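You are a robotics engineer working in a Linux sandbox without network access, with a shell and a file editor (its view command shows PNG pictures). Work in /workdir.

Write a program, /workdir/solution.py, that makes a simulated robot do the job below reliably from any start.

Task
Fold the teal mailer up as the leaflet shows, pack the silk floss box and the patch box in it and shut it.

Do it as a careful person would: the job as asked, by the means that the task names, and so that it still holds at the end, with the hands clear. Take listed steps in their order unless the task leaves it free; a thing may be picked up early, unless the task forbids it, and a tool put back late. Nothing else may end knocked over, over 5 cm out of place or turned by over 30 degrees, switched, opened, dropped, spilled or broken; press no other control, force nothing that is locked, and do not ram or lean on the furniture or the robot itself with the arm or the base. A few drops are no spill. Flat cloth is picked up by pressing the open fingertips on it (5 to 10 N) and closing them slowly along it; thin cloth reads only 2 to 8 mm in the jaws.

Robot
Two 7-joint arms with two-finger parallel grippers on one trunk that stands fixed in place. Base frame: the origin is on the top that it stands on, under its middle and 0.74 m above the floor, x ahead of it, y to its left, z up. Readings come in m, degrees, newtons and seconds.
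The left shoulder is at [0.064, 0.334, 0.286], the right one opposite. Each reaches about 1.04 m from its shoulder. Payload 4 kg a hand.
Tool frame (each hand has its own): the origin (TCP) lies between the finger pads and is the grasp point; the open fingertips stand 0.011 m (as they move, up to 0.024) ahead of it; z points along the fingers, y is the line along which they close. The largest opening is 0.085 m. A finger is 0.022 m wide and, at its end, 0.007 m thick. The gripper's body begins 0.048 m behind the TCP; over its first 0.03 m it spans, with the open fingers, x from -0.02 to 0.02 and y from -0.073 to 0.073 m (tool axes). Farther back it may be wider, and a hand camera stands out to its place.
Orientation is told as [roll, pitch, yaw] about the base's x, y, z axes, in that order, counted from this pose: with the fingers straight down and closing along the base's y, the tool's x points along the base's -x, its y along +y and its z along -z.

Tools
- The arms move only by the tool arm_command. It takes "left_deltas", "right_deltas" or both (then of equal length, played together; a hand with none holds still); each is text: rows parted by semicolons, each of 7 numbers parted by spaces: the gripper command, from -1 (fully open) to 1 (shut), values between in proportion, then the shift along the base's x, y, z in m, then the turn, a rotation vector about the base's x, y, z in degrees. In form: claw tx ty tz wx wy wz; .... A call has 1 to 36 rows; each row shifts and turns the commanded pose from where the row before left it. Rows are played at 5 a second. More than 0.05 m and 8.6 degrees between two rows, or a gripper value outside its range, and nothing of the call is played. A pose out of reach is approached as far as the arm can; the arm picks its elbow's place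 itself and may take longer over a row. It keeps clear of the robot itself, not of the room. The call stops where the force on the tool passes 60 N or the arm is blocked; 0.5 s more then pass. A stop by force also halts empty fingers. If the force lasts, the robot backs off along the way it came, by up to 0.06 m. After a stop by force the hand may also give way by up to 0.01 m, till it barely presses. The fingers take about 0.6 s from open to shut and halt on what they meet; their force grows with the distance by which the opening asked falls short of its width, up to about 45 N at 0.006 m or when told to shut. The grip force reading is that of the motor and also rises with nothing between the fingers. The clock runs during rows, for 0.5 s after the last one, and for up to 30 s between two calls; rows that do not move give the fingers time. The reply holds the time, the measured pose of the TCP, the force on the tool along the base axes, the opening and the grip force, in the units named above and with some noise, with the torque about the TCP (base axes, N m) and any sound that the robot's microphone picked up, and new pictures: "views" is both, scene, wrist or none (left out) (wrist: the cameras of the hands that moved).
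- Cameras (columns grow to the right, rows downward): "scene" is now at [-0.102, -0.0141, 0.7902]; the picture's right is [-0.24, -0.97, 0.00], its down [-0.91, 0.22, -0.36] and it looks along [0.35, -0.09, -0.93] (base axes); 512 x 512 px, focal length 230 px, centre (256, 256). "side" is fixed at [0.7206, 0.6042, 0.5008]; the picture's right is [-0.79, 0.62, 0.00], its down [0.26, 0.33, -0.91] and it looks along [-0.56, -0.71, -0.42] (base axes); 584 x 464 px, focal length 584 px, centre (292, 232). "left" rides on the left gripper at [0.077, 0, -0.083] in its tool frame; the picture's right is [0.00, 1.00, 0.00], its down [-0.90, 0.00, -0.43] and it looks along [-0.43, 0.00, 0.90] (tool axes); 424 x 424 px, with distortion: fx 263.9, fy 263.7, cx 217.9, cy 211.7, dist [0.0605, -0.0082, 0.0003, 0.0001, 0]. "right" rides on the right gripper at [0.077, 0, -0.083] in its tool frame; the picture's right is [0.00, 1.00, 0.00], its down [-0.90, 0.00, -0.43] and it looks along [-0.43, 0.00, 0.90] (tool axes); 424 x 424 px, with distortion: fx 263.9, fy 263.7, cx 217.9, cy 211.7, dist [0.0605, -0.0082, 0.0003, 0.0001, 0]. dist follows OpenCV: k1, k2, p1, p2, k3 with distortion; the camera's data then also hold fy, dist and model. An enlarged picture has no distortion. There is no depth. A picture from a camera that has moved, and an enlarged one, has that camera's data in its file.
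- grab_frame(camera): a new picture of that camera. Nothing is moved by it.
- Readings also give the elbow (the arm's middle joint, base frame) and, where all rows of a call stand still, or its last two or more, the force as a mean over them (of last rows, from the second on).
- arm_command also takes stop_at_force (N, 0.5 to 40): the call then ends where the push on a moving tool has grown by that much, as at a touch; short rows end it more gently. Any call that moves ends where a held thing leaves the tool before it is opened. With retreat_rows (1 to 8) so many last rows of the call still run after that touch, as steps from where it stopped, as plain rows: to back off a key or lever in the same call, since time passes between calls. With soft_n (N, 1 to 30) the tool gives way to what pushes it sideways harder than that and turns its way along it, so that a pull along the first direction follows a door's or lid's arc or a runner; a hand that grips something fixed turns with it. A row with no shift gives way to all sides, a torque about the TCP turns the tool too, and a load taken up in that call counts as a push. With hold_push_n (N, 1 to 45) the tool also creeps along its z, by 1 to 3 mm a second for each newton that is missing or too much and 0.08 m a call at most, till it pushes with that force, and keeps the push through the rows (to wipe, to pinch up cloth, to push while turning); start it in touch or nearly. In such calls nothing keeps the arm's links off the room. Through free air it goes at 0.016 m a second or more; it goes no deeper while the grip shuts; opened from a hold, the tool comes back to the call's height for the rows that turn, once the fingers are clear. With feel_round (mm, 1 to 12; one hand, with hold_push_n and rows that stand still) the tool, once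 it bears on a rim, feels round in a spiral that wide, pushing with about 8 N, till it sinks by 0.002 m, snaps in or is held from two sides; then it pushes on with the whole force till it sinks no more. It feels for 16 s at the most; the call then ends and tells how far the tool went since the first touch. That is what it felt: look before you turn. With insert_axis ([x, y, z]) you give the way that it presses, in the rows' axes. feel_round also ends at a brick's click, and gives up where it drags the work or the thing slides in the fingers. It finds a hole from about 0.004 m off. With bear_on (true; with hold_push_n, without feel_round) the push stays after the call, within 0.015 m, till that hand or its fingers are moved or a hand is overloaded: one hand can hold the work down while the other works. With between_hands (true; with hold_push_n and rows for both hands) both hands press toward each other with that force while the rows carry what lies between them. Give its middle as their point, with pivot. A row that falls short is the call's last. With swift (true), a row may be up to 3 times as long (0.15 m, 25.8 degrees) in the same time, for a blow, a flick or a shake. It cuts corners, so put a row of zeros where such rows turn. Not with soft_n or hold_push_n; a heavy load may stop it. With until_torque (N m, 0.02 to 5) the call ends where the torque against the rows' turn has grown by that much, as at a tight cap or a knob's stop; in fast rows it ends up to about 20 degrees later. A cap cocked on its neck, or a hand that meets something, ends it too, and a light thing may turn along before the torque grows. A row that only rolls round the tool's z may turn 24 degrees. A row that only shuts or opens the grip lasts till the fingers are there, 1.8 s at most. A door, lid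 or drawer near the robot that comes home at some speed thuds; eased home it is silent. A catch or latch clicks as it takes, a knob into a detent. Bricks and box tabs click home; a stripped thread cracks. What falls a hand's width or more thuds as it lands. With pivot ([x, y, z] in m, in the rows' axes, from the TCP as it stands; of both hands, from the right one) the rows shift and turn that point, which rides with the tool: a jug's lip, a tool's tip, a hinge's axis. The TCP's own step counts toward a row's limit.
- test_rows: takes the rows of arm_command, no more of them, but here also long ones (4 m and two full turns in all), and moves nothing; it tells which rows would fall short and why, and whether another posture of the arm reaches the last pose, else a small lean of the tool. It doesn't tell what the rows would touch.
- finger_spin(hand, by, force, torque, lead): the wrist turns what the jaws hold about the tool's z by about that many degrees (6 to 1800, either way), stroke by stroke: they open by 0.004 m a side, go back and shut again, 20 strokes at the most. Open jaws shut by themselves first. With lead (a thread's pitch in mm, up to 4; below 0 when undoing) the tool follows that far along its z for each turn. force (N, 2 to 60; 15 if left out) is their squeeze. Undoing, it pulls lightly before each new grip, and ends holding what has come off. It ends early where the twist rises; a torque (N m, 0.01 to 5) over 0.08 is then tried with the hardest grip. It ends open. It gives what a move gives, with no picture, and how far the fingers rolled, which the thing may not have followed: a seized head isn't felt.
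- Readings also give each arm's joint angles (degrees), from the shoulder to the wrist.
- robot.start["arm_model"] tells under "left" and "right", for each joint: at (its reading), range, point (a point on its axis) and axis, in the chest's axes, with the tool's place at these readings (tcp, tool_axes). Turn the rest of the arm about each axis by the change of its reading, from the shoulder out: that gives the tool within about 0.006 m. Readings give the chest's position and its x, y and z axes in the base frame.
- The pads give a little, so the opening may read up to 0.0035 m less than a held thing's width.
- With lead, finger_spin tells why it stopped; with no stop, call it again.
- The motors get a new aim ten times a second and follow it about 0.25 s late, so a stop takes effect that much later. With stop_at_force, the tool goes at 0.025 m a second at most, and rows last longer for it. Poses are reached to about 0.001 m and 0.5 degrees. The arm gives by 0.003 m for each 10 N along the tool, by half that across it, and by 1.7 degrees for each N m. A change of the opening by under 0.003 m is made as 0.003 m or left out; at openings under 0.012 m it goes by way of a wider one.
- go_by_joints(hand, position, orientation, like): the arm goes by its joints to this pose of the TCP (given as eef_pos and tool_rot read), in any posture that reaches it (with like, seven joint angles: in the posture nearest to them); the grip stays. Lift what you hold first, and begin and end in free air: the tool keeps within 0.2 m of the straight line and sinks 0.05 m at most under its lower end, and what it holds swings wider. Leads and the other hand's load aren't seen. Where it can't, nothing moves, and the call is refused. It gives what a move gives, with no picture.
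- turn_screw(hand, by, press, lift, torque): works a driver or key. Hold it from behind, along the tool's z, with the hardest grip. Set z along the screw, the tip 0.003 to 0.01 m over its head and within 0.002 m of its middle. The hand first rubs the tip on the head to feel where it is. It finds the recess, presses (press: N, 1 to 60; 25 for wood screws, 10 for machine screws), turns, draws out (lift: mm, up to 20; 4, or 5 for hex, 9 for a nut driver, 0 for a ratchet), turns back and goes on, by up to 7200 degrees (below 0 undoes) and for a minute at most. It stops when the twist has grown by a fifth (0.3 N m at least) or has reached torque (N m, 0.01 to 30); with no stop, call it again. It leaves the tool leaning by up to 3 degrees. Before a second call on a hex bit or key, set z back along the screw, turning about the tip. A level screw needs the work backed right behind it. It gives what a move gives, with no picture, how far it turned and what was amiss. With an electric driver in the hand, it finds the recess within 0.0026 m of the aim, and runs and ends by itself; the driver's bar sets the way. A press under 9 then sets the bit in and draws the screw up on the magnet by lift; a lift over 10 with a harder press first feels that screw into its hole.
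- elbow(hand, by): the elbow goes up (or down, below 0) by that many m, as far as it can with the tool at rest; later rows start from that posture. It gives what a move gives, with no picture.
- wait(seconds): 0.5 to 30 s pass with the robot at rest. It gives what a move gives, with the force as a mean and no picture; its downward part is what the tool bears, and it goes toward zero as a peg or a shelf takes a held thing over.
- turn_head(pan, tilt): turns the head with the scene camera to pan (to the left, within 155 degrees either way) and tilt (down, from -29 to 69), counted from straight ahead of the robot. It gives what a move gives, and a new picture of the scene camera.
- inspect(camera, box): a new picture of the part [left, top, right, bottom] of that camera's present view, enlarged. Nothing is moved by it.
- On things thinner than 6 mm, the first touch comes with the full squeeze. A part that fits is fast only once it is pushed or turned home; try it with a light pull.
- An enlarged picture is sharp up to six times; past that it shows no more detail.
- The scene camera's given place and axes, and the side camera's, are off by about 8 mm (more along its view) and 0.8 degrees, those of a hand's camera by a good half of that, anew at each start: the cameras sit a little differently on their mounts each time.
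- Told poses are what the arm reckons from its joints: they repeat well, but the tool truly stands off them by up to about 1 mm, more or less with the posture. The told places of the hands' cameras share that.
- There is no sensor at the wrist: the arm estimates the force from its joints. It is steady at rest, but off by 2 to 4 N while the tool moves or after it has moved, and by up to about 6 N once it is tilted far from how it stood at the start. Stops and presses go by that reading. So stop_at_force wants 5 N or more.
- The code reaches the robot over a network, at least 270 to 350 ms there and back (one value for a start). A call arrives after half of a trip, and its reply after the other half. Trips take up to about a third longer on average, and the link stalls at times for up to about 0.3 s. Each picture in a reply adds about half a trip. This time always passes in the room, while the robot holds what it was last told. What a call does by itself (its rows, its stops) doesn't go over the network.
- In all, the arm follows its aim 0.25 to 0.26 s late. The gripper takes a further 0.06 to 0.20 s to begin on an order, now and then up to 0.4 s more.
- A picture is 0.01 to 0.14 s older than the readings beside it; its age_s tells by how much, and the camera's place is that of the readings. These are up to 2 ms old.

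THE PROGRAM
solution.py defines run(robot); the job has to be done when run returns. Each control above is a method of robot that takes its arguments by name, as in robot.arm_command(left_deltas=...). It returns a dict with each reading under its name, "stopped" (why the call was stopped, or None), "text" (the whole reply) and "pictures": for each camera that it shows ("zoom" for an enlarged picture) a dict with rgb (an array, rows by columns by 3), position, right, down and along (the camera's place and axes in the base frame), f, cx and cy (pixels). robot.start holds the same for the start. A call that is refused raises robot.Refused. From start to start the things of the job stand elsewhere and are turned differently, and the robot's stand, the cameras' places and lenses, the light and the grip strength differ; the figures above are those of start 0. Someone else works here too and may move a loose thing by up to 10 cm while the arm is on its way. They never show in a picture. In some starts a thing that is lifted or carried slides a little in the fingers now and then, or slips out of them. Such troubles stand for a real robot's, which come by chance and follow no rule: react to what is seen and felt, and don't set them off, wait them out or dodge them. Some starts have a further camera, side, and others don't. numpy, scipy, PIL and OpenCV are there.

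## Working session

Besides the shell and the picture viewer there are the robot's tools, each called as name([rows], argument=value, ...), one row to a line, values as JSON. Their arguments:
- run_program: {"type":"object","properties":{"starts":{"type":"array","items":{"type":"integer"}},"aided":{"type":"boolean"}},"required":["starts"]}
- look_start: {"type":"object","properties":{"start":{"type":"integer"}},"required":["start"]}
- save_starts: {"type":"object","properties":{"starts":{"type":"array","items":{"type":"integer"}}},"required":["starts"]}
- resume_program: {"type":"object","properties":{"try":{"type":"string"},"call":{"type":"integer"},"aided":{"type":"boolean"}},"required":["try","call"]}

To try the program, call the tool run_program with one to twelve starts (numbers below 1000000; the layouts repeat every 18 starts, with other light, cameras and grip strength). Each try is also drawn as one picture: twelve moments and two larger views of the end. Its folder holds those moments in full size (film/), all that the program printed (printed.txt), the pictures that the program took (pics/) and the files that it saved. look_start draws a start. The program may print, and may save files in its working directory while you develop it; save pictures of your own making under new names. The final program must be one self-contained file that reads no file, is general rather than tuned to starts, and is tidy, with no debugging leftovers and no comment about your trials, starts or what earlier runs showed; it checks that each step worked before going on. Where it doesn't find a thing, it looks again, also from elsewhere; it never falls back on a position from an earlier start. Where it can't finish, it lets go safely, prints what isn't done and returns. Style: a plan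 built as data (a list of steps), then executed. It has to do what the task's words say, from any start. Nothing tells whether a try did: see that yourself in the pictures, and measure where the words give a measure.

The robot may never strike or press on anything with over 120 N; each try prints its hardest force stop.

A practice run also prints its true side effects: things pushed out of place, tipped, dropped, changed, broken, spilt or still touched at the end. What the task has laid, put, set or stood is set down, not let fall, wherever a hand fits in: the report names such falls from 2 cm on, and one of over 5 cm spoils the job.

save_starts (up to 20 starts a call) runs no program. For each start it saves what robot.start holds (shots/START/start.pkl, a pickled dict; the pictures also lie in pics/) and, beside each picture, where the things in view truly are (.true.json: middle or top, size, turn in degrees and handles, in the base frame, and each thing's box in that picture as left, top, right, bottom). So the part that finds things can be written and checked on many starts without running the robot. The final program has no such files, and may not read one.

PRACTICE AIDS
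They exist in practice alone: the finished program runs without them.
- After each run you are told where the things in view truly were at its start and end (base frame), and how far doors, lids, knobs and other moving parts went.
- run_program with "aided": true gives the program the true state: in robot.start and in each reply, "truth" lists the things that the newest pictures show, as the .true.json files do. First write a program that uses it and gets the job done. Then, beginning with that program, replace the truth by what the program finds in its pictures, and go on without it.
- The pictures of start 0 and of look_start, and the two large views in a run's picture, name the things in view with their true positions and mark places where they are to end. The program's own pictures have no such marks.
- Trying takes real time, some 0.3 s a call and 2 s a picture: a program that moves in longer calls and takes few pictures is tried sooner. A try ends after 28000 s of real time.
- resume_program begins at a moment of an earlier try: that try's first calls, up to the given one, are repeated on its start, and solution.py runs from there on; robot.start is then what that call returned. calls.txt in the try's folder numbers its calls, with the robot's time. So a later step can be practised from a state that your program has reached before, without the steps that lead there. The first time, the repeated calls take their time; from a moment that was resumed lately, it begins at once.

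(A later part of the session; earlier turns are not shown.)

View /workdir/v/s0.png

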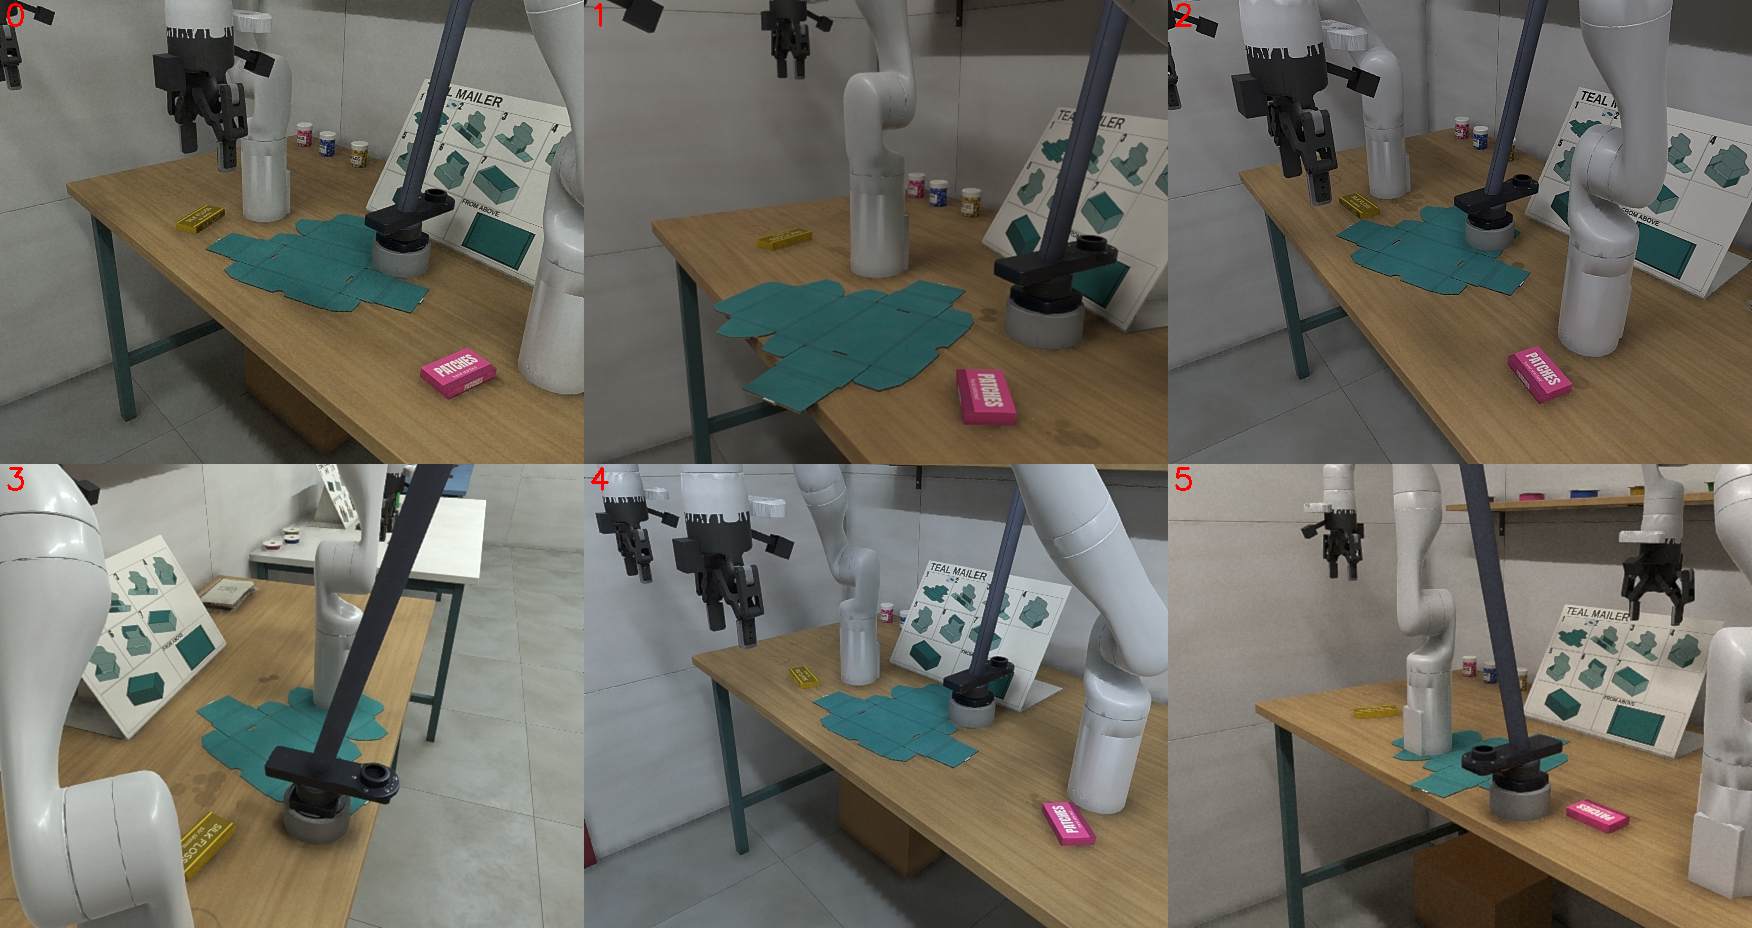

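View /workdir/v/s1.png

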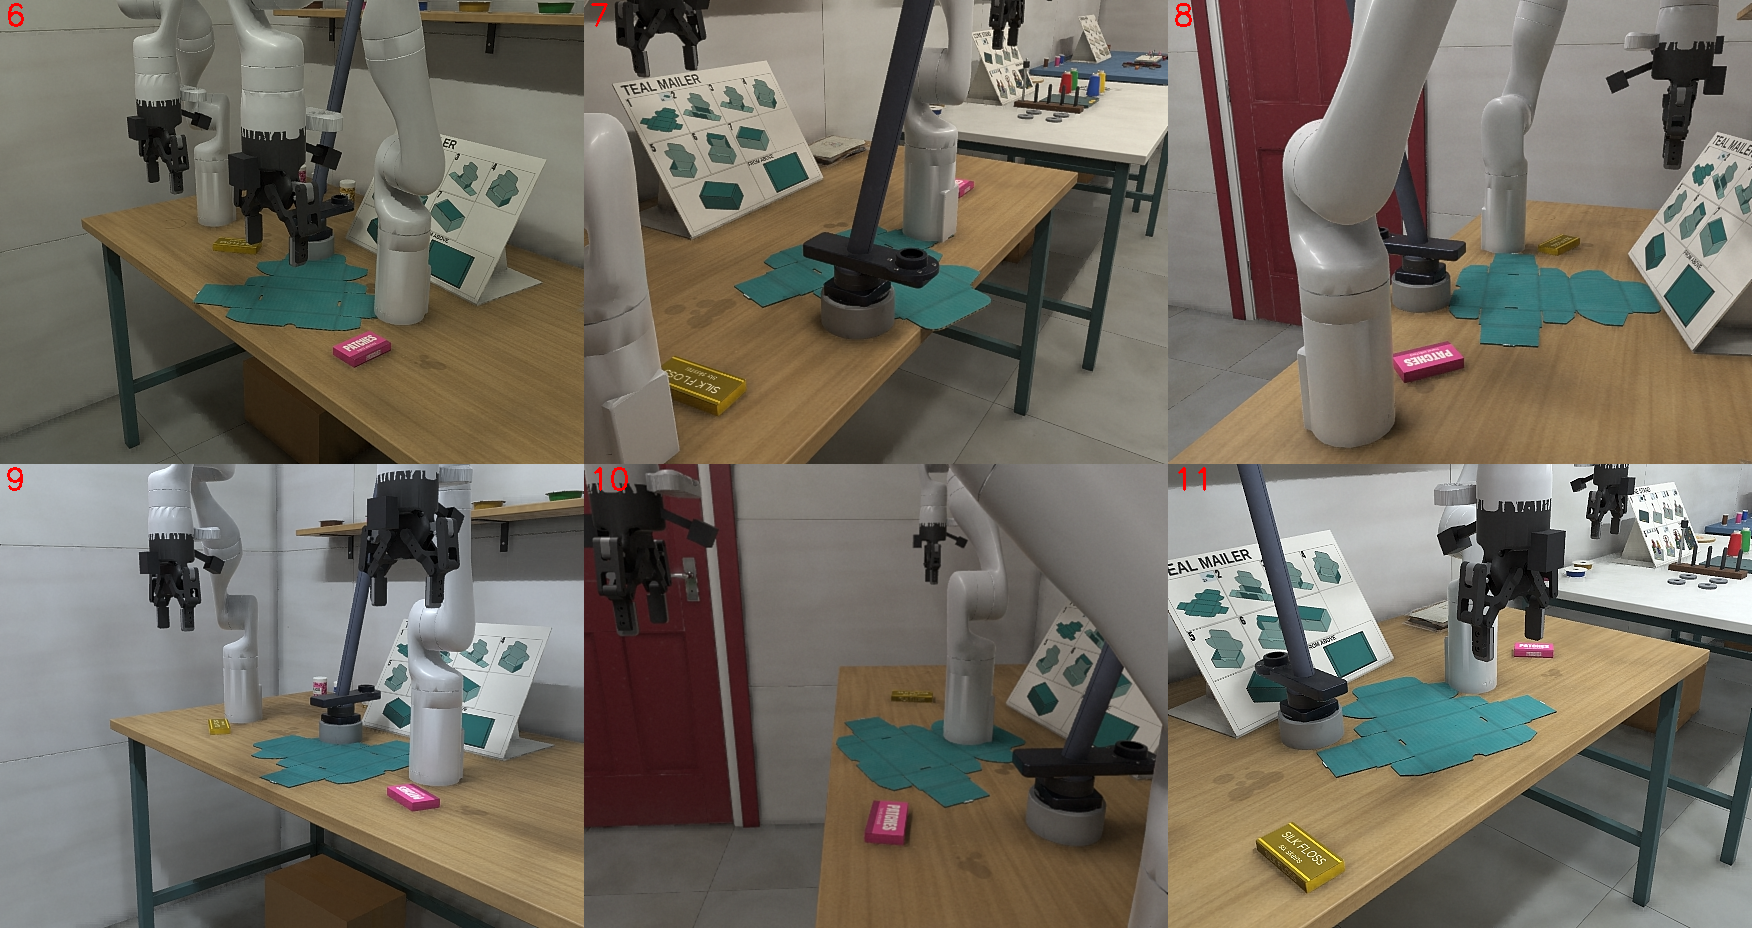

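View /workdir/v/s2.png

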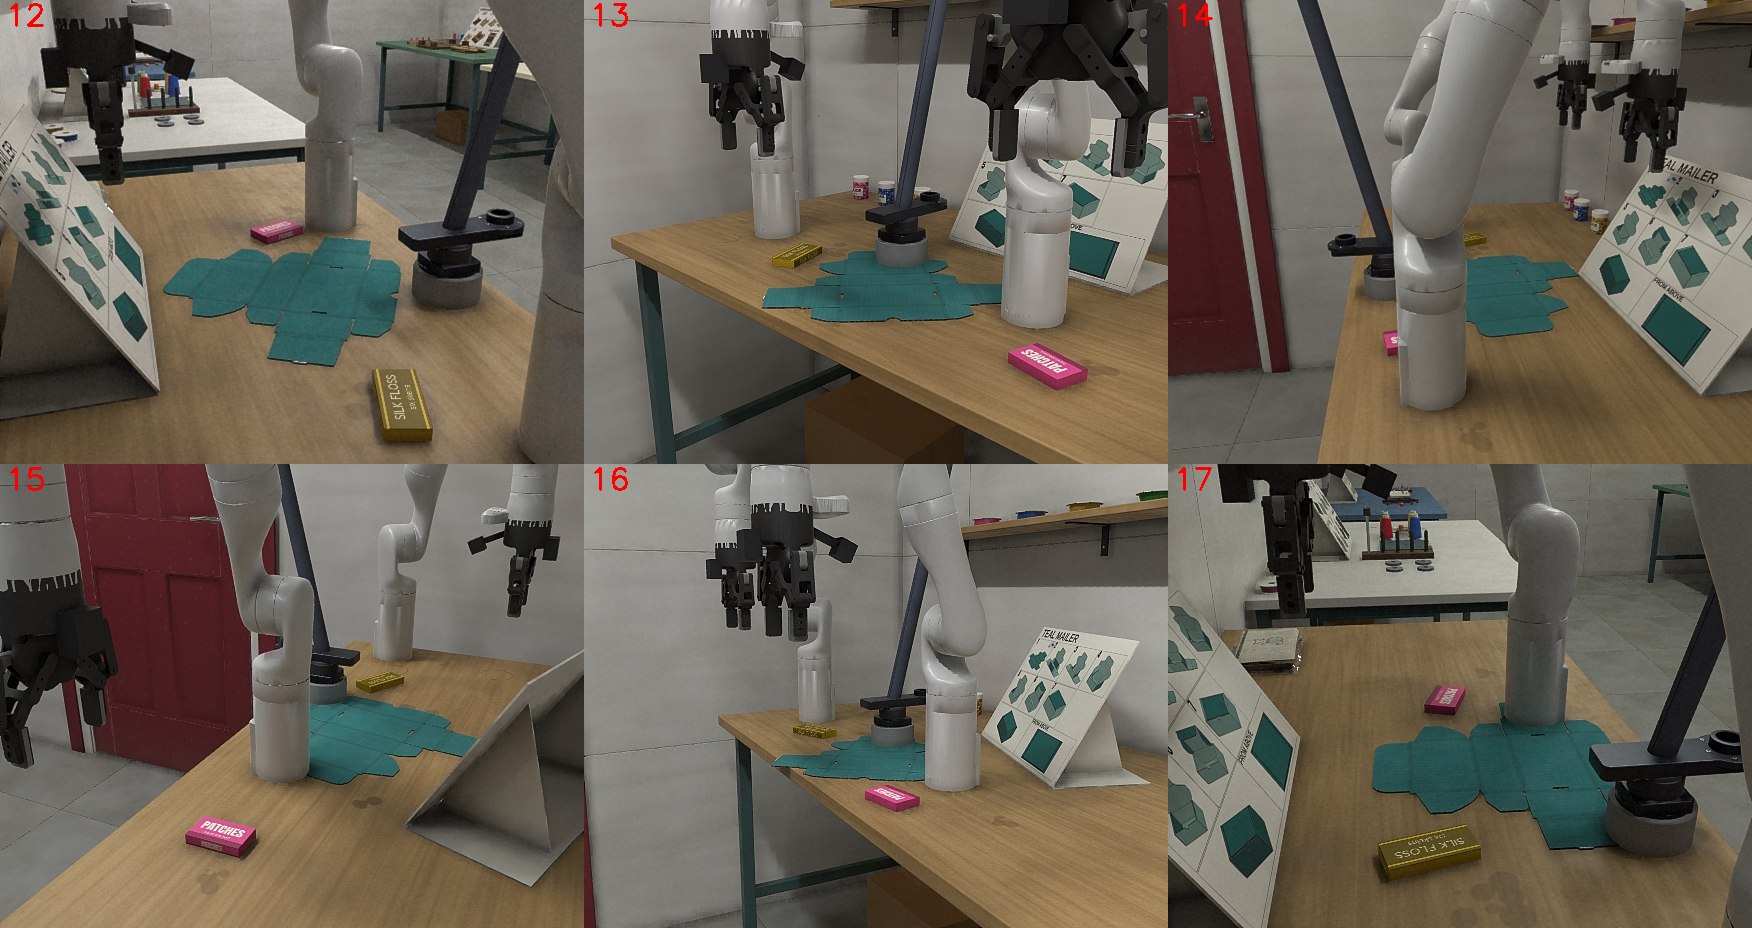

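```bash
cd /workdir; cat > solution.py <<'E'
import numpy as np, cv2
def run(robot):
    print(robot.start.get('truth'))
    r=robot.arm_command(right_deltas="; ".join(["-1 -0.02 0.03 0 0 0 0"]*2), views="none")
    print(r['text'])
    print([m for m in dir(robot) if not m.startswith('_')])
    r=robot.inspect(camera="scene", box=[180,125,310,235])
    print(r['text']); print({k:v for k,v in r['pictures']['zoom'].items() if k!='rgb'}, r['pictures']['zoom']['rgb'].shape)
    r=robot.arm_command(left_deltas="; ".join(["-1 -0.02 0.03 0 0 0 0"]*6), views="none")
    r=robot.inspect(camera="scene", box=[180,125,310,235])
    r=robot.inspect(camera="scene", box=[190,220,320,335])
    r=robot.inspect(camera="side", box=[140,220,420,380])
E
```

```text
(no output)
```

run_program(starts=[12], aided=true)

```text
start 12: the program ran to its end; ended at 6 s after 6 calls; force stops 0; side effects: none; picture: runs/002_start12/film.png
truly, at the start (base frame, m): teal mailer middle [0.161, -0.068, 0.002], turned -121.0 degrees; silk floss box middle [0.189, 0.223, 0.008], turned -108.0 degrees; teal mailer inside top [0.164, -0.07, 0.003], turned -121.0 degrees; patch box middle [0.171, -0.306, 0.008], turned -159.0 degrees; mailer leaflet middle [0.521, -0.097, 0.133], turned -93.0 degrees; teal mailer left lid wing middle [0.337, -0.065, 0.002], turned to 0.0 degrees (shut 90.0, open 0.0); ribbon reel middle [0.59, -0.455, 0.531], turned -91.0 degrees; carded pouch middle [0.531, -0.582, 0.026], turned -87.0 degrees; teal mailer left back ear middle [0.276, -0.02, 0.002], turned to 0.0 degrees (shut 90.0, open 0.0); carded pouch middle [0.531, -0.581, 0.009], turned -91.0 degrees; teal mailer left inner wall middle [0.25, 0.082, 0.002], turned to -0.0 degrees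 (shut 90.0, open 0.0); ribbon reel middle [0.59, -0.079, 0.531], turned -90.0 degrees; teal mailer left wall top middle [0.234, 0.056, 0.002], turned to -0.0 degrees (shut 90.0, open 0.0); teal mailer left outer wall middle [0.218, 0.028, 0.002], turned to -0.0 degrees (shut 90.0, open 0.0); ribbon reel middle [0.59, -0.271, 0.531], turned -96.0 degrees; bead pot middle [0.573, 0.29, 0.031], turned -83.0 degrees
truly, at the end (base frame, m): teal mailer middle [0.161, -0.068, 0.002], turned -121.0 degrees; silk floss box middle [0.189, 0.223, 0.008], turned -108.0 degrees; teal mailer inside top [0.164, -0.07, 0.003], turned -121.0 degrees; patch box middle [0.171, -0.306, 0.008], turned -159.0 degrees; teal mailer left inner wall middle [0.25, 0.082, 0.002], turned to -0.0 degrees (shut 90.0, open 0.0); teal mailer left wall top middle [0.234, 0.056, 0.002], turned to -0.0 degrees (shut 90.0, open 0.0); bead pot middle [0.573, 0.29, 0.031], turned -83.0 degrees; ribbon reel middle [0.59, -0.455, 0.531], turned -91.0 degrees; teal mailer left outer wall middle [0.218, 0.028, 0.002], turned to -0.0 degrees (shut 90.0, open 0.0); teal mailer tuck flap middle [0.351, -0.181, 0.002], turned to -0.0 degrees (shut 90.0, open 0.0); ribbon reel middle [0.59, -0.271, 0.531], turned -96.0 degrees; teal mailer right lid wing middle [0.243, -0.224, 0.002], turned to 0.0 degrees (shut 90.0, open 0.0); teal mailer left back ear middle [0.276, -0.02, 0.002], turned to 0.0 degrees (shut 90.0, open 0.0); carded pouch middle [0.531, -0.582, 0.026], turned -87.0 degrees; teal mailer left front ear middle [0.148, 0.056, 0.002], turned to -0.0 degrees (shut 90.0, open 0.0); carded pouch middle [0.531, -0.581, 0.009], turned -91.0 degrees
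truly, parts that move: teal mailer left lid wing turns from 90 (shut) to 0 (open) degrees: 0 at the start, 0 to 0 on the way, 0 at the end; teal mailer left back ear turns from 90 (shut) to 0 (open) degrees: 0 at the start, 0 to 0 on the way, 0 at the end; teal mailer left inner wall turns from 90 (shut) to 0 (open) degrees: -0 at the start, -0 to -0 on the way, -0 at the end; teal mailer left wall top turns from 90 (shut) to 0 (open) degrees: -0 at the start, -0 to -0 on the way, -0 at the end; teal mailer left outer wall turns from 90 (shut) to 0 (open) degrees: -0 at the start, -0 to -0 on the way, -0 at the end; teal mailer tuck flap turns from 90 (shut) to 0 (open) degrees: -0 at the start, -0 to -0 on the way, -0 at the end; teal mailer right lid wing turns from 90 (shut) to 0 (open) degrees: 0 at the start, 0 to 0 on the way, 0 at the end; teal mailer left front ear turns from 90 (shut) to 0 (open) degrees: -0 at the start, -0 to -0 on the way, -0 at the end
'name': 'teal mailer left back ear', 'centre': [0.276, -0.02, 0.002], 'handles': [[0.281, -0.005, 0.002]], 'moves': 'turns', 'axis': [0.86, -0.51, 0.0], 'pivot': [0.268, -0.039, 0.002], 'now': 0.0, 'shut_open': [90.0, 0.0]}, {'name': 'carded pouch', 'centre': [0.531, -0.581, 0.009], 'size': [0.198, 0.128, 0.017], 'yaw': -91.0, 'tilt': 0, 'foot_top_z': [0.0, 0.017]}, {'name': 'teal mailer left inner wall', 'centre': [0.25, 0.082, 0.002], 'handles': [[0.261, 0.1, 0.002]], 'moves': 'turns', 'axis': [0.86, -0.51, 0.0], 'pivot': [0.236, 0.058, 0.002], 'now': -0.0, 'shut_open': [90.0, 0.0]}, {'name': 'ribbon reel', 'centre': [0.59, -0.079, 0.531], 'size': [0.08, 0.08, 0.022], 'yaw': -90.0, 'tilt': 0, 'foot_top_z': [0.52, 0.542]}, {'name': 'teal mailer left wall top', 'centre': [0.234, 0.056, 0.002], 'moves': 'turns',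 'axis': [0.86, -0.51, 0.0], 'pivot': [0.233, 0.053, 0.002], 'now': -0.0, 'shut_open': [90.0, 0.0]}, {'name': 'teal mailer left outer wall', 'centre': [0.218, 0.028, 0.002], 'moves': 'turns', 'axis': [0.86, -0.51, 0.0], 'pivot': [0.203, 0.004, 0.002], 'now': -0.0, 'shut_open': [90.0, 0.0]}, {'name': 'ribbon reel', 'centre': [0.59, -0.271, 0.531], 'size': [0.08, 0.08, 0.022], 'yaw': -96.0, 'tilt': 0, 'foot_top_z': [0.52, 0.542]}, {'name': 'bead pot', 'centre': [0.573, 0.29, 0.031], 'size': [0.046, 0.044, 0.061], 'yaw': -83.0, 'tilt': 0, 'foot_top_z': [0.0, 0.061]}]
time: 1.1
left_eef_pos: [0.4587, 0.042, 0.2535]
left_tool_rot: [0.0, 0.0, 0.1]
left_contact_force: [0.1, -0.1, 0.0]
left_ft_torque: [0.01, 0.01, 0.0]
left_finger_gap: 0.0851
left_grip_force: 0.0
left_joint angles: [25.5, 28.4, -16.4, 80.2, 8.1, 72.5, 137.4]
left_elbow: [0.2418, 0.2492, 0.657]
right_eef_pos: [0.3786, -0.3858, 0.2804]
right_tool_rot: [-0.1, -0.2, 0.0]
right_contact_force: [0.6, -1.3, 0.7]
right_ft_torque: [0.21, 0.09, 0.1]
right_finger_gap: 0.0851
right_grip_force: 0.0
right_joint angles: [25.1, 3.8, 37.9, 108.5, -2.4, 68.2, -166.3]
right_elbow: [0.0919, -0.322, 0.7051]
right joints allow a turn about the tool's z of: [10.0, -340.0]
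chest position: [-0.0, -0.0001, 0.286]
chest axes: [[1.0, 0.0, 0.0], [0.0, 1.0, 0.0], [0.0, 0.0, 1.0]]
head pan, tilt: [-11.0, 63.8]
['Refused', 'start']
3.94 times; it has an f, cx and cy of its own
{'position': array([-0.0944, -0.0128,  0.7957]), 'right': array([-0.1914, -0.9815,  0.    ]), 'down': array([-0.8806,  0.1717, -0.4417]), 'along': array([ 0.4335, -0.0845, -0.8972]), 'f': 981.5, 'cx': 299.3, 'cy': 555.3, 'age_s': 0.021} (512, 512, 3)
```

```bash
cd /workdir; ls -R runs/002_start12 | head -60; cat runs/002_start12/calls.txt
```

```text
runs/002_start12:
calls.txt
film
film.png
pics
printed.txt
solution.py

runs/002_start12/film:
00_0s.png
01_0s.png
02_0s.png
03_5s.png
04_5s.png
05_5s.png
06_5s.png
07_5s.png
08_5s.png
09_6s.png
10_6s.png
11_6s.png

runs/002_start12/pics:
000_left.json
000_left.png
000_right.json
000_right.png
000_scene.json
000_scene.png
000_side.json
000_side.png
002_zoom.json
002_zoom.png
004_zoom.json
004_zoom.png
005_zoom.json
005_zoom.png
006_zoom.json
006_zoom.png
1 1.1 s arm_command
2 1.5 s inspect
3 3.8 s arm_command
4 4.2 s inspect
5 4.7 s inspect
6 5.2 s inspect
```

View /workdir/runs/002_start12/film.png

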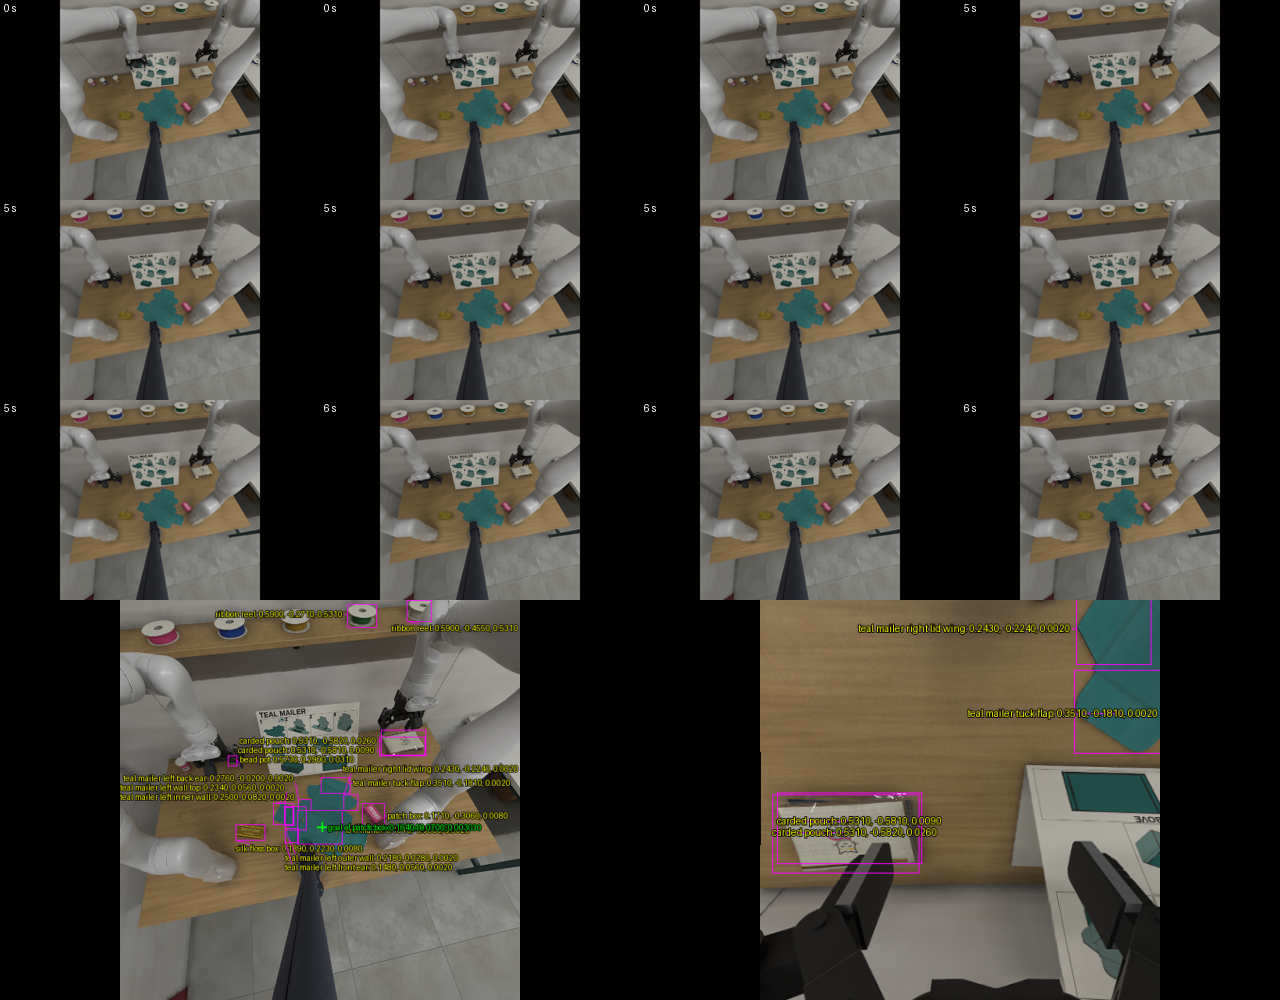

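```bash
cd /workdir; python3 -c "
import cv2, numpy as np
a=cv2.imread('runs/002_start12/pics/004_zoom.png');b=cv2.imread('runs/002_start12/pics/005_zoom.png')
cv2.imwrite('v/a.png',np.hstack([cv2.resize(a,(900,900),interpolation=cv2.INTER_CUBIC),cv2.resize(b,(900,900),interpolation=cv2.INTER_CUBIC)]))"
```

```text
(no output)
```

View /workdir/v/a.png

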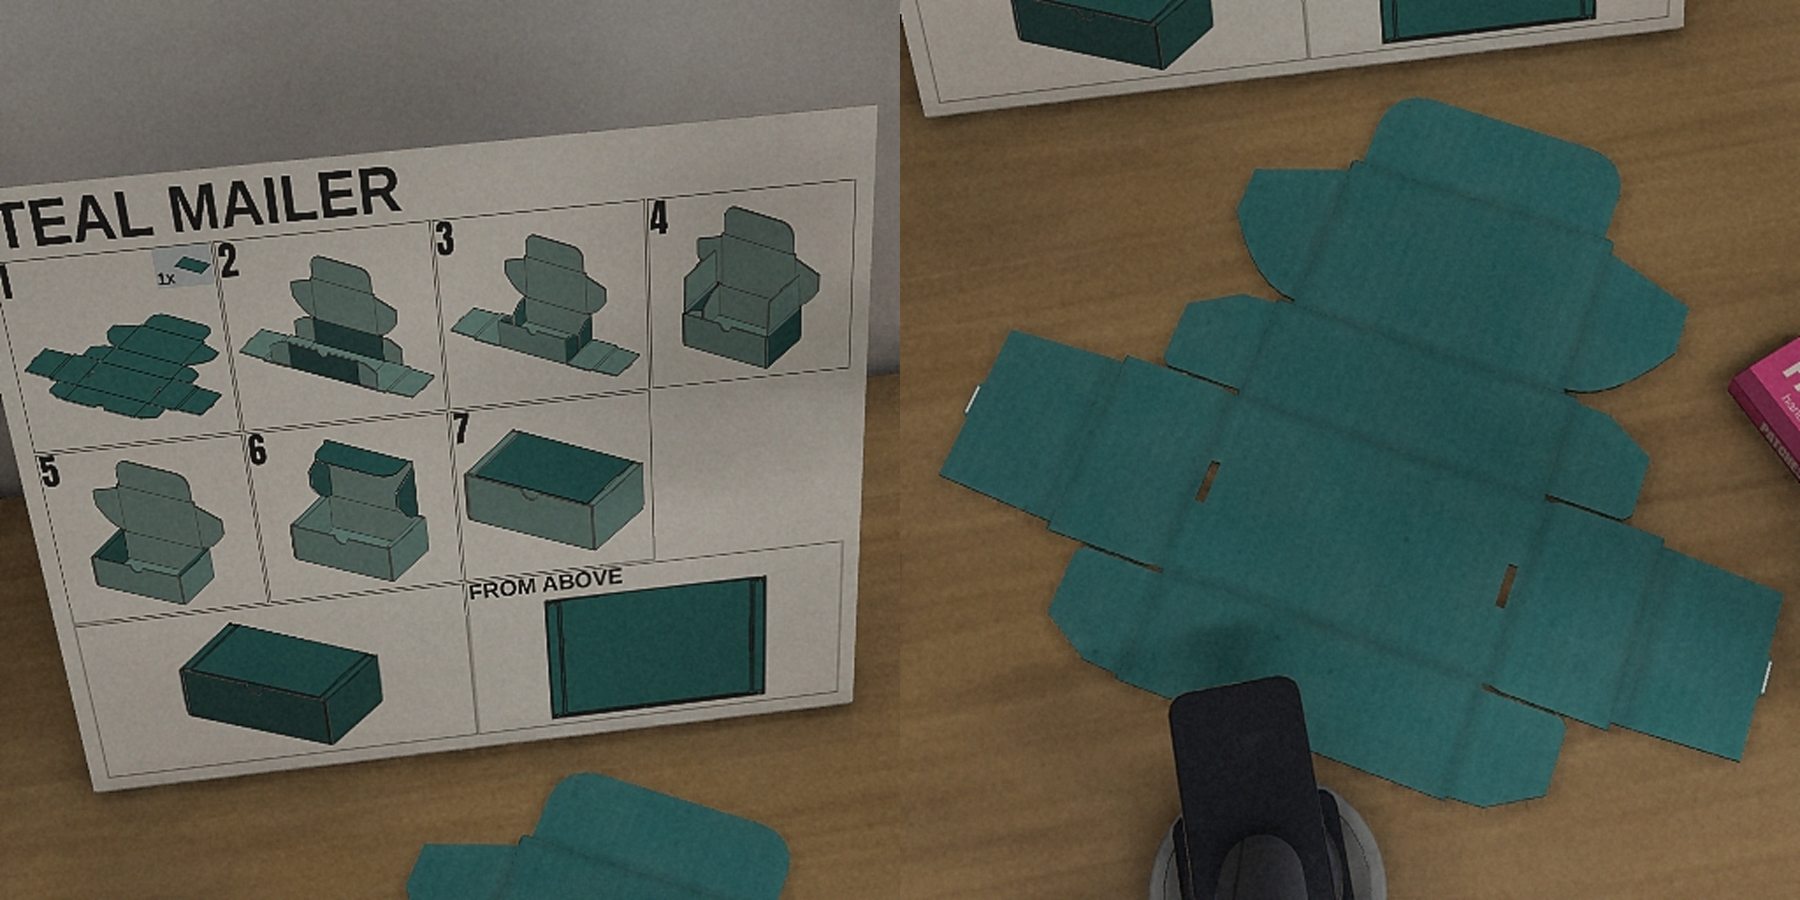

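```bash
cd /workdir; python3 -c "import mujoco" 2>&1; pip list 2>/dev/null | head -50; which gcc g++ cc; python3 - <<'E'
import json,glob,numpy as np,collections
acc=collections.defaultdict(lambda: collections.defaultdict(list))
for s in range(18):
    T={}
    for f in glob.glob(f'shots/{s}/pics/*.true.json'):
        for x in json.load(open(f))['things']: T[x['name']]=x
    m=T['teal mailer']; a=np.radians(m['yaw']); R=np.array([[np.cos(a),-np.sin(a),0],[np.sin(a),np.cos(a),0],[0,0,1]]); c=np.array(m['centre']);c[2]=0
    for n,x in T.items():
        if 'moves' in x:
            for k in('centre','pivot'): acc[n][k].append(R.T@(np.array(x[k])-c))
            acc[n]['axis'].append(R.T@x['axis'])
            if 'handles' in x: acc[n]['h'].append(R.T@(np.array(x['handles'][0])-c))
            acc[n]['so']=[x['shut_open']]
    print(s,[ (n,x['centre'],x.get('yaw')) for n,x in T.items() if 'leaflet' in n])
np.set_printoptions(precision=4,suppress=True)
for n,d in acc.items(): print(n,len(d['centre']),{k:np.mean(v,0) for k,v in d.items()})
E
```

```text
0 []
1 []
2 []
3 [('mailer leaflet', [0.485, -0.28, 0.133], -90.0)]
4 []
5 [('mailer leaflet', [0.489, 0.185, 0.133], -88.0)]
6 []
7 [('mailer leaflet', [0.507, -0.281, 0.133], -88.0)]
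8 [('mailer leaflet', [0.47, 0.185, 0.133], -76.0)]
9 []
10 []
11 []
12 [('mailer leaflet', [0.521, -0.097, 0.133], -93.0)]
13 []
14 [('mailer leaflet', [0.511, -0.187, 0.133], -88.0)]
15 [('mailer leaflet', [0.453, -0.246, 0.133], -109.0)]
16 []
17 [('mailer leaflet', [0.521, -0.078, 0.133], -89.0)]
teal mailer front wall 11 {'centre': array([ 0.0001, -0.0756,  0.002 ]), 'pivot': array([ 0.0001, -0.0475,  0.002 ]), 'axis': array([-1.0004, -0.0016,  0.    ]), 'so': array([90.,  0.])}
teal mailer left front ear 11 {'centre': array([-0.1004, -0.0742,  0.002 ]), 'pivot': array([-0.0799, -0.0767,  0.002 ]), 'axis': array([0.    , 1.0009, 0.    ]), 'h': array([-0.1156, -0.0707,  0.002 ]), 'so': array([90.,  0.])}
teal mailer right front ear 9 {'centre': array([ 0.1006, -0.0743,  0.002 ]), 'pivot': array([ 0.0801, -0.0766,  0.002 ]), 'axis': array([ 0.0013, -1.0001,  0.    ]), 'h': array([ 0.1156, -0.0706,  0.002 ]), 'so': array([90.,  0.])}
teal mailer left outer wall 11 {'centre': array([-0.112 ,  0.0002,  0.002 ]), 'pivot': array([-0.0832,  0.    ,  0.002 ]), 'axis': array([0.0016, 1.0016, 0.    ]), 'so': array([90.,  0.])}
teal mailer right outer wall 7 {'centre': array([ 0.1121, -0.0003,  0.002 ]), 'pivot': array([0.0835, 0.0001, 0.002 ]), 'axis': array([-0.0007, -1.0021,  0.    ]), 'so': array([90.,  0.])}
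teal mailer left wall top 12 {'centre': array([-0.1438,  0.0002,  0.002 ]), 'pivot': array([-0.1403,  0.0002,  0.002 ]), 'axis': array([0.0011, 1.0013, 0.    ]), 'so': array([90.,  0.])}
teal mailer right wall top 5 {'centre': array([ 0.1441, -0.0002,  0.002 ]), 'pivot': array([ 0.1405, -0.0002,  0.002 ]), 'axis': array([ 0.0017, -1.0022,  0.    ]), 'so': array([90.,  0.])}
teal mailer left inner wall 13 {'centre': array([-0.1747,  0.0001,  0.002 ]), 'pivot': array([-0.1471,  0.0001,  0.002 ]), 'axis': array([0.0008, 1.0013, 0.    ]), 'h': array([-0.1952,  0.0001,  0.002 ]), 'so': array([90.,  0.])}
teal mailer right inner wall 5 {'centre': array([0.175, 0.   , 0.002]), 'pivot': array([ 0.1474, -0.    ,  0.002 ]), 'axis': array([ 0.0017, -1.0022,  0.    ]), 'h': array([ 0.1952, -0.0002,  0.002 ]), 'so': array([90.,  0.])}
teal mailer back wall 10 {'centre': array([0.0002, 0.076 , 0.002 ]), 'pivot': array([0.0002, 0.0474, 0.002 ]), 'axis': array([ 1.0024, -0.0007,  0.    ]), 'so': array([90.,  0.])}
teal mailer left back ear 11 {'centre': array([-0.1002,  0.0744,  0.002 ]), 'pivot': array([-0.0799,  0.077 ,  0.002 ]), 'axis': array([0.0005, 1.0019, 0.    ]), 'h': array([-0.1154,  0.0709,  0.002 ]), 'so': array([90.,  0.])}
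teal mailer right back ear 7 {'centre': array([0.1007, 0.074 , 0.002 ]), 'pivot': array([0.0803, 0.0765, 0.002 ]), 'axis': array([-0.0007, -1.0021,  0.    ]), 'h': array([0.1158, 0.0704, 0.002 ]), 'so': array([90.,  0.])}
teal mailer left lid wing 9 {'centre': array([-0.092 ,  0.1507,  0.002 ]), 'pivot': array([-0.0714,  0.1491,  0.002 ]), 'axis': array([0.0032, 1.002 , 0.    ]), 'h': array([-0.1114,  0.1599,  0.002 ]), 'so': array([90.,  0.])}
teal mailer lid 6 {'centre': array([0.0006, 0.1505, 0.002 ]), 'pivot': array([0.0006, 0.1047, 0.002 ]), 'axis': array([ 1.0023, -0.0029,  0.    ]), 'so': array([90.,  0.])}
teal mailer tuck flap 3 {'centre': array([0.0009, 0.2212, 0.002 ]), 'pivot': array([0.0009, 0.1959, 0.002 ]), 'axis': array([ 1.0034, -0.0027,  0.    ]), 'h': array([0.0011, 0.2381, 0.002 ]), 'so': array([90.,  0.])}
teal mailer right lid wing 2 {'centre': array([0.0932, 0.1504, 0.002 ]), 'pivot': array([0.0723, 0.1486, 0.002 ]), 'axis': array([-0.0018, -1.0028,  0.    ]), 'h': array([0.1127, 0.1593, 0.002 ]), 'so': array([90.,  0.])}which: no gcc in (/usr/local/sbin:/usr/local/bin:/usr/sbin:/usr/bin:/sbin:/bin)
which: no g++ in (/usr/local/sbin:/usr/local/bin:/usr/sbin:/usr/bin:/sbin:/bin)
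which: no cc in (/usr/local/sbin:/usr/local/bin:/usr/sbin:/usr/bin:/sbin:/bin)
```

```bash
cd /workdir; mkdir -p dev; cat > dev/lib0.py <<'E'
import numpy as np, cv2, time
from scipy.spatial.transform import Rotation as Rot
np.set_printoptions(precision=4, suppress=True, linewidth=200)
R0=np.diag([-1.,1,-1])
def rz(a): return Rot.from_euler('z',a,degrees=True).as_matrix()
def rv(v): return Rot.from_rotvec(np.asarray(v,float),degrees=True).as_matrix()
def tipoff(gap): return 0.011+np.sqrt(0.0575**2-(gap/2-0.0055)**2)-0.044
def gcmd(gap): return float(np.clip(1-2*gap/0.085,-1,1))
class Bot:
    def __init__(s,robot):
        s.r=robot; s.last=robot.start; s.cmd={}; s.g={}; s.T={}
        for h in('left','right'):
            s.sync(h); s.g[h]=gcmd(s.last[h+'_finger_gap']) if s.last[h+'_finger_gap']>0.004 else 1
        s.take(robot.start)
    def take(s,r):
        if 'left_eef_pos' in r: s.last=r
        for x in r.get('truth') or []: s.T[x['name'].replace('teal mailer ','')]=x
        return r
    def meas(s,h):
        return np.array(s.last[h+'_eef_pos']),Rot.from_euler('xyz',s.last[h+'_tool_rot'],degrees=True).as_matrix()@R0
    def sync(s,h): s.cmd[h]=s.meas(h)
    def rows(s,h,wps,v,w):
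        p,R=s.cmd[h]; out=[]; g=s.g[h]
        for q,Q,g2 in wps:
            q=p if q is None else np.array(q,float); Q=R if Q is None else Q; g=g if g2 is None else g2
            d=q-p; a=Rot.from_matrix(Q@R.T).as_rotvec(degrees=True)
            n=max(1,int(np.ceil(max(np.linalg.norm(d)/v,np.linalg.norm(a)/w)-1e-6)))
            out+=[np.r_[g,d/n,a/n]]*n; p,R=q,Q
        return out,(p,R),g
    def go(s,left=None,right=None,v=0.03,w=8,views='none',tag='',**kw):
        rows={};end={}
        for h,wps in(('left',left),('right',right)):
            if wps: rows[h],end[h],s.g[h]=s.rows(h,wps,v,w)
        n=max(map(len,rows.values()))
        for h in rows: rows[h]+=[np.r_[rows[h][-1][0],np.zeros(6)]]*(n-len(rows[h]))
        for i in range(0,n,36):
            a={h+'_deltas':'; '.join(' '.join('%.6f'%x for x in r) for r in rr[i:i+36]) for h,rr in rows.items()}
            r=s.take(s.r.arm_command(**a,views=views if i+36>=n else 'none',**kw))
            if r['stopped']: break
        for h in rows:
            s.cmd[h]=end[h]
            p,R=s.meas(h); e=p-end[h][0]; ea=Rot.from_matrix(R@end[h][1].T).magnitude()*57.3
            print(f"[{r['time']:.1f}] {tag} {h} p",p,'err mm',np.round(e*1e3,1),'%.1f deg'%ea,'F',r[h+'_contact_force'],'gap',r[h+'_finger_gap'],'q',r[h+'_joint angles'])
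            if r['stopped'] or kw.get('hold_push_n'): s.sync(h)
        ex=[l for l in r['text'].split('\n') if not l.startswith(('left_','right_','time','chest','head'))]
        if r['stopped'] or ex: print('   ',r['stopped'],ex)
        return r
    def angles(s,cam='scene',box=None):
        s.T2={}
        r=s.r.inspect(camera=cam,box=box) if box else s.r.grab_frame(camera=cam)
        s.take(r)
        T={x['name'].replace('teal mailer ',''):x for x in r.get('truth') or []}
        m=T.get('teal mailer')
        print('   ANG',{n:x['now'] for n,x in T.items() if 'now' in x and abs(x['now'])>0.5}, m and (m['centre'],m['yaw'],m['tilt']), len(T))
        return r
E
cat > dev/e1.py <<'E'
def run(robot):
    b=Bot(robot); m=b.T['teal mailer']; c=np.array(m['centre'])*[1,1,0]; B=rz(m['yaw'])
    W=lambda x,y,z: c+B@[x,y,z]
    t=np.array([0,0,tipoff(0)])
    # right holds the floor, left lifts the +x side flap
    Rr=rz(170)@R0
    b.go(left=[([0.3,0.12,0.2],rz(-83)@R0,1)],right=[([0.3,-0.3,0.25],rz(90)@R0,1),(W(-0.04,0,0.1)+t,Rr,1)],views='both')
    b.go(right=[(W(-0.04,0,0.012)+t,None,None)])
    b.go(right=[(W(-0.04,0,-0.01)+t,None,None)],stop_at_force=8,v=0.003)
    b.go(right=[(None,None,None)]*5,hold_push_n=20,bear_on=True)
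    Rl=rz(m['yaw']-270)@R0
    b.go(left=[(W(0.22,0,0.1)+t,Rl,1),(W(0.22,0,0.012)+t,Rl,1)],views='both')
    b.go(left=[(W(0.22,0,-0.01)+t,None,None)],stop_at_force=6,v=0.002)
    b.go(left=[(None,None,None)]*3)
    z0=b.meas('left')[0][2]
    b.go(left=[(W(0.22,0,0.0008)+t,None,None)]*3)
    b.angles('side',[150,150,450,350])
    b.go(left=[(W(0.19,0,0.0008)+t,None,None)],stop_at_force=5,v=0.002)
    b.angles('side',[150,150,450,350])
    p=b.meas('left')[0]
    for i in range(1,5):
        b.go(left=[(p+B@[-0.001*i*i,0,0.008*i],None,None)],v=0.003)
        b.angles('side',[150,150,450,350])
E
cat dev/lib0.py dev/e1.py > solution.py
```

```text
(no output)
```

run_program(starts=[4], aided=true)

```text
start 4: the program ran to its end; ended at 39 s after 19 calls; force stops 0; side effects: gift mailer is still touched; picture: runs/003_start4/film.png
truly, at the start (base frame, m): teal mailer middle [0.166, -0.089, 0.002], turned 97.0 degrees; silk floss box middle [0.177, -0.412, 0.008], turned -105.0 degrees; teal mailer inside top [0.162, -0.09, 0.003], turned 97.0 degrees; patch box middle [0.168, 0.343, 0.008], turned -126.0 degrees; teal mailer right front ear middle [0.227, 0.02, 0.002], turned to -0.0 degrees (shut 90.0, open 0.0); teal mailer front wall middle [0.241, -0.08, 0.002], turned to 0.0 degrees (shut 90.0, open 0.0)
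truly, at the end (base frame, m): teal mailer middle [0.166, -0.088, 0.002], turned 97.0 degrees; silk floss box middle [0.177, -0.412, 0.008], turned -105.0 degrees; teal mailer inside top [0.163, -0.088, 0.003], turned 97.0 degrees; patch box middle [0.168, 0.343, 0.008], turned -126.0 degrees; teal mailer left outer wall middle [0.181, -0.199, 0.002], turned to 0.3 degrees (shut 90.0, open 0.0); teal mailer back wall middle [0.091, -0.097, 0.002], turned to 0.1 degrees (shut 90.0, open 0.0); teal mailer front wall middle [0.242, -0.078, 0.002], turned to 0.6 degrees (shut 90.0, open 0.0); teal mailer left back ear middle [0.105, -0.197, 0.002], turned to 0.1 degrees (shut 90.0, open 0.0); teal mailer left front ear middle [0.253, -0.178, 0.002], turned to 0.2 degrees (shut 90.0, open 0.0); teal mailer left wall top middle [0.185, -0.23, 0.002], turned to 0.0 degrees (shut 90.0, open 0.0); teal mailer right inner wall middle [0.144, 0.086, 0.002], turned to -0.1 degrees (shut 90.0, open 0.0); teal mailer left inner wall middle [0.188, -0.261, 0.002], turned to 0.0 degrees (shut 90.0, open 0.0); teal mailer right wall top middle [0.148, 0.055, 0.002], turned to -0.0 degrees (shut 90.0, open 0.0); teal mailer right outer wall middle [0.152, 0.023, 0.002], turned to 0.1 degrees (shut 90.0, open 0.0); teal mailer lid middle [0.017, -0.107, 0.002], turned to -0.1 degrees (shut 90.0, open 0.0); teal mailer right back ear middle [0.08, 0.003, 0.002], turned to 0.2 degrees (shut 90.0, open 0.0)
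truly, parts that move: teal mailer right front ear turns from 90 (shut) to 0 (open) degrees: -0 at the start, -0 to 0.1 on the way, 0.1 at the end; teal mailer front wall turns from 90 (shut) to 0 (open) degrees: 0 at the start, 0 to 0.6 on the way, 0.6 at the end; teal mailer left outer wall turns from 90 (shut) to 0 (open) degrees: -0 at the start, -0 to 0.4 on the way, 0.3 at the end; teal mailer back wall turns from 90 (shut) to 0 (open) degrees: -0 at the start, -0 to 0.2 on the way, 0.1 at the end; teal mailer left back ear turns from 90 (shut) to 0 (open) degrees: 0 at the start, 0 to 0.1 on the way, 0.1 at the end; teal mailer left front ear turns from 90 (shut) to 0 (open) degrees: -0 at the start, -0 to 0.2 on the way, 0.2 at the end; teal mailer left wall top turns from 90 (shut) to 0 (open) degrees: -0 at the start, -0 to -0 on the way, 0 at the end; teal mailer left inner wall turns from 90 (shut) to 0 (open) degrees: -0 at the start, -0 to -0 on the way, 0 at the end
 as the arm can: row 14 (row 14: joint 4, 7 at its end (1 is at the shoulder); short by 0.006 m and 0.0 degrees)', "left joints allow a turn about the tool's z of: [0.0, -360.0]"]
[21.4]  left p [0.1447 0.1259 0.053 ] err mm [ 5.5 -3.5 38.8] 0.5 deg F [-0.1, -0.4, -0.1] gap 0.0 q [29.6, 98.8, -120.7, 145.2, 68.7, 114.1, 175.5]
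    None ["left joints allow a turn about the tool's z of: [0.0, 0.0]"]
[23.0]  left p [0.1447 0.1258 0.0531] err mm [ 5.5 -3.6 38.9] 0.5 deg F [-0.1, -0.3, 0.0] gap 0.0 q [29.6, 98.8, -120.7, 145.2, 68.7, 114.1, 175.5]
    None ["left joints allow a turn about the tool's z of: [0.0, 0.0]"]
[24.4]  left p [0.1434 0.1269 0.064 ] err mm [ 4.2 -2.5 39. ] 0.6 deg F [1.3, -0.3, -0.2] gap 0.0 q [29.2, 95.9, -121.3, 144.8, 66.7, 112.2, 175.5]
    None ["left joints allow a turn about the tool's z of: [0.0, -360.0]"]
   ANG {'front wall': 0.6} ([0.166, -0.088, 0.002], 97.0, 0) 16
[27.9]  left p [0.1433 0.108  0.0651] err mm [ 0.5  8.4 40.1] 0.7 deg F [-0.5, -1.0, -0.4] gap 0.0 q [32.4, 98.9, -123.2, 141.8, 68.1, 117.2, 175.4]
    None ['left hand out of reach, approached as far as the arm can: row 11 (row 11: joint 6, 7 at its end (1 is at the shoulder); short by 0.004 m and 0.0 degrees)', "left joints allow a turn about the tool's z of: [0.0, -360.0]"]
   ANG {'front wall': 0.6} ([0.166, -0.088, 0.002], 97.0, 0) 16
[32.5]  left p [0.1433 0.1146 0.1126] err mm [-0.1  7.6 39.5] 0.8 deg F [-1.8, 0.6, -0.9] gap 0.0 q [31.1, 90.2, -128.0, 139.1, 59.3, 113.9, 175.4]
    None ["left joints allow a turn about the tool's z of: [0.0, -360.0]"]
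   ANG {'front wall': 0.6} ([0.166, -0.088, 0.002], 97.0, 0) 16
[34.4]  left p [0.1437 0.1111 0.1203] err mm [-0.1  7.1 39.2] 0.7 deg F [-0.7, 0.1, -1.2] gap 0.0 q [31.6, 89.7, -129.2, 137.9, 58.5, 114.8, 175.5]
    None ["left joints allow a turn about the tool's z of: [0.0, -360.0]"]
   ANG {'front wall': 0.6} ([0.166, -0.088, 0.002], 97.0, 0) 16
[36.5]  left p [0.1444 0.1067 0.1281] err mm [ 0.   7.6 39. ] 0.8 deg F [0.4, 0.2, -0.1] gap 0.0 q [32.1, 89.3, -130.2, 136.4, 57.8, 115.9, 175.8]
    None ["left joints allow a turn about the tool's z of: [0.0, -360.0]"]
   ANG {'front wall': 0.6} ([0.166, -0.088, 0.002], 97.0, 0) 16
[38.7]  left p [0.1444 0.0999 0.1362] err mm [-0.8  7.8 39.1] 0.7 deg F [0.1, -1.1, -0.9] gap 0.0 q [33.1, 89.1, -131.3, 134.7, 57.5, 117.3, 176.0]
    None ["left joints allow a turn about the tool's z of: [0.0, -360.0]"]
   ANG {'front wall': 0.6} ([0.166, -0.088, 0.002], 97.0, 0) 16
```

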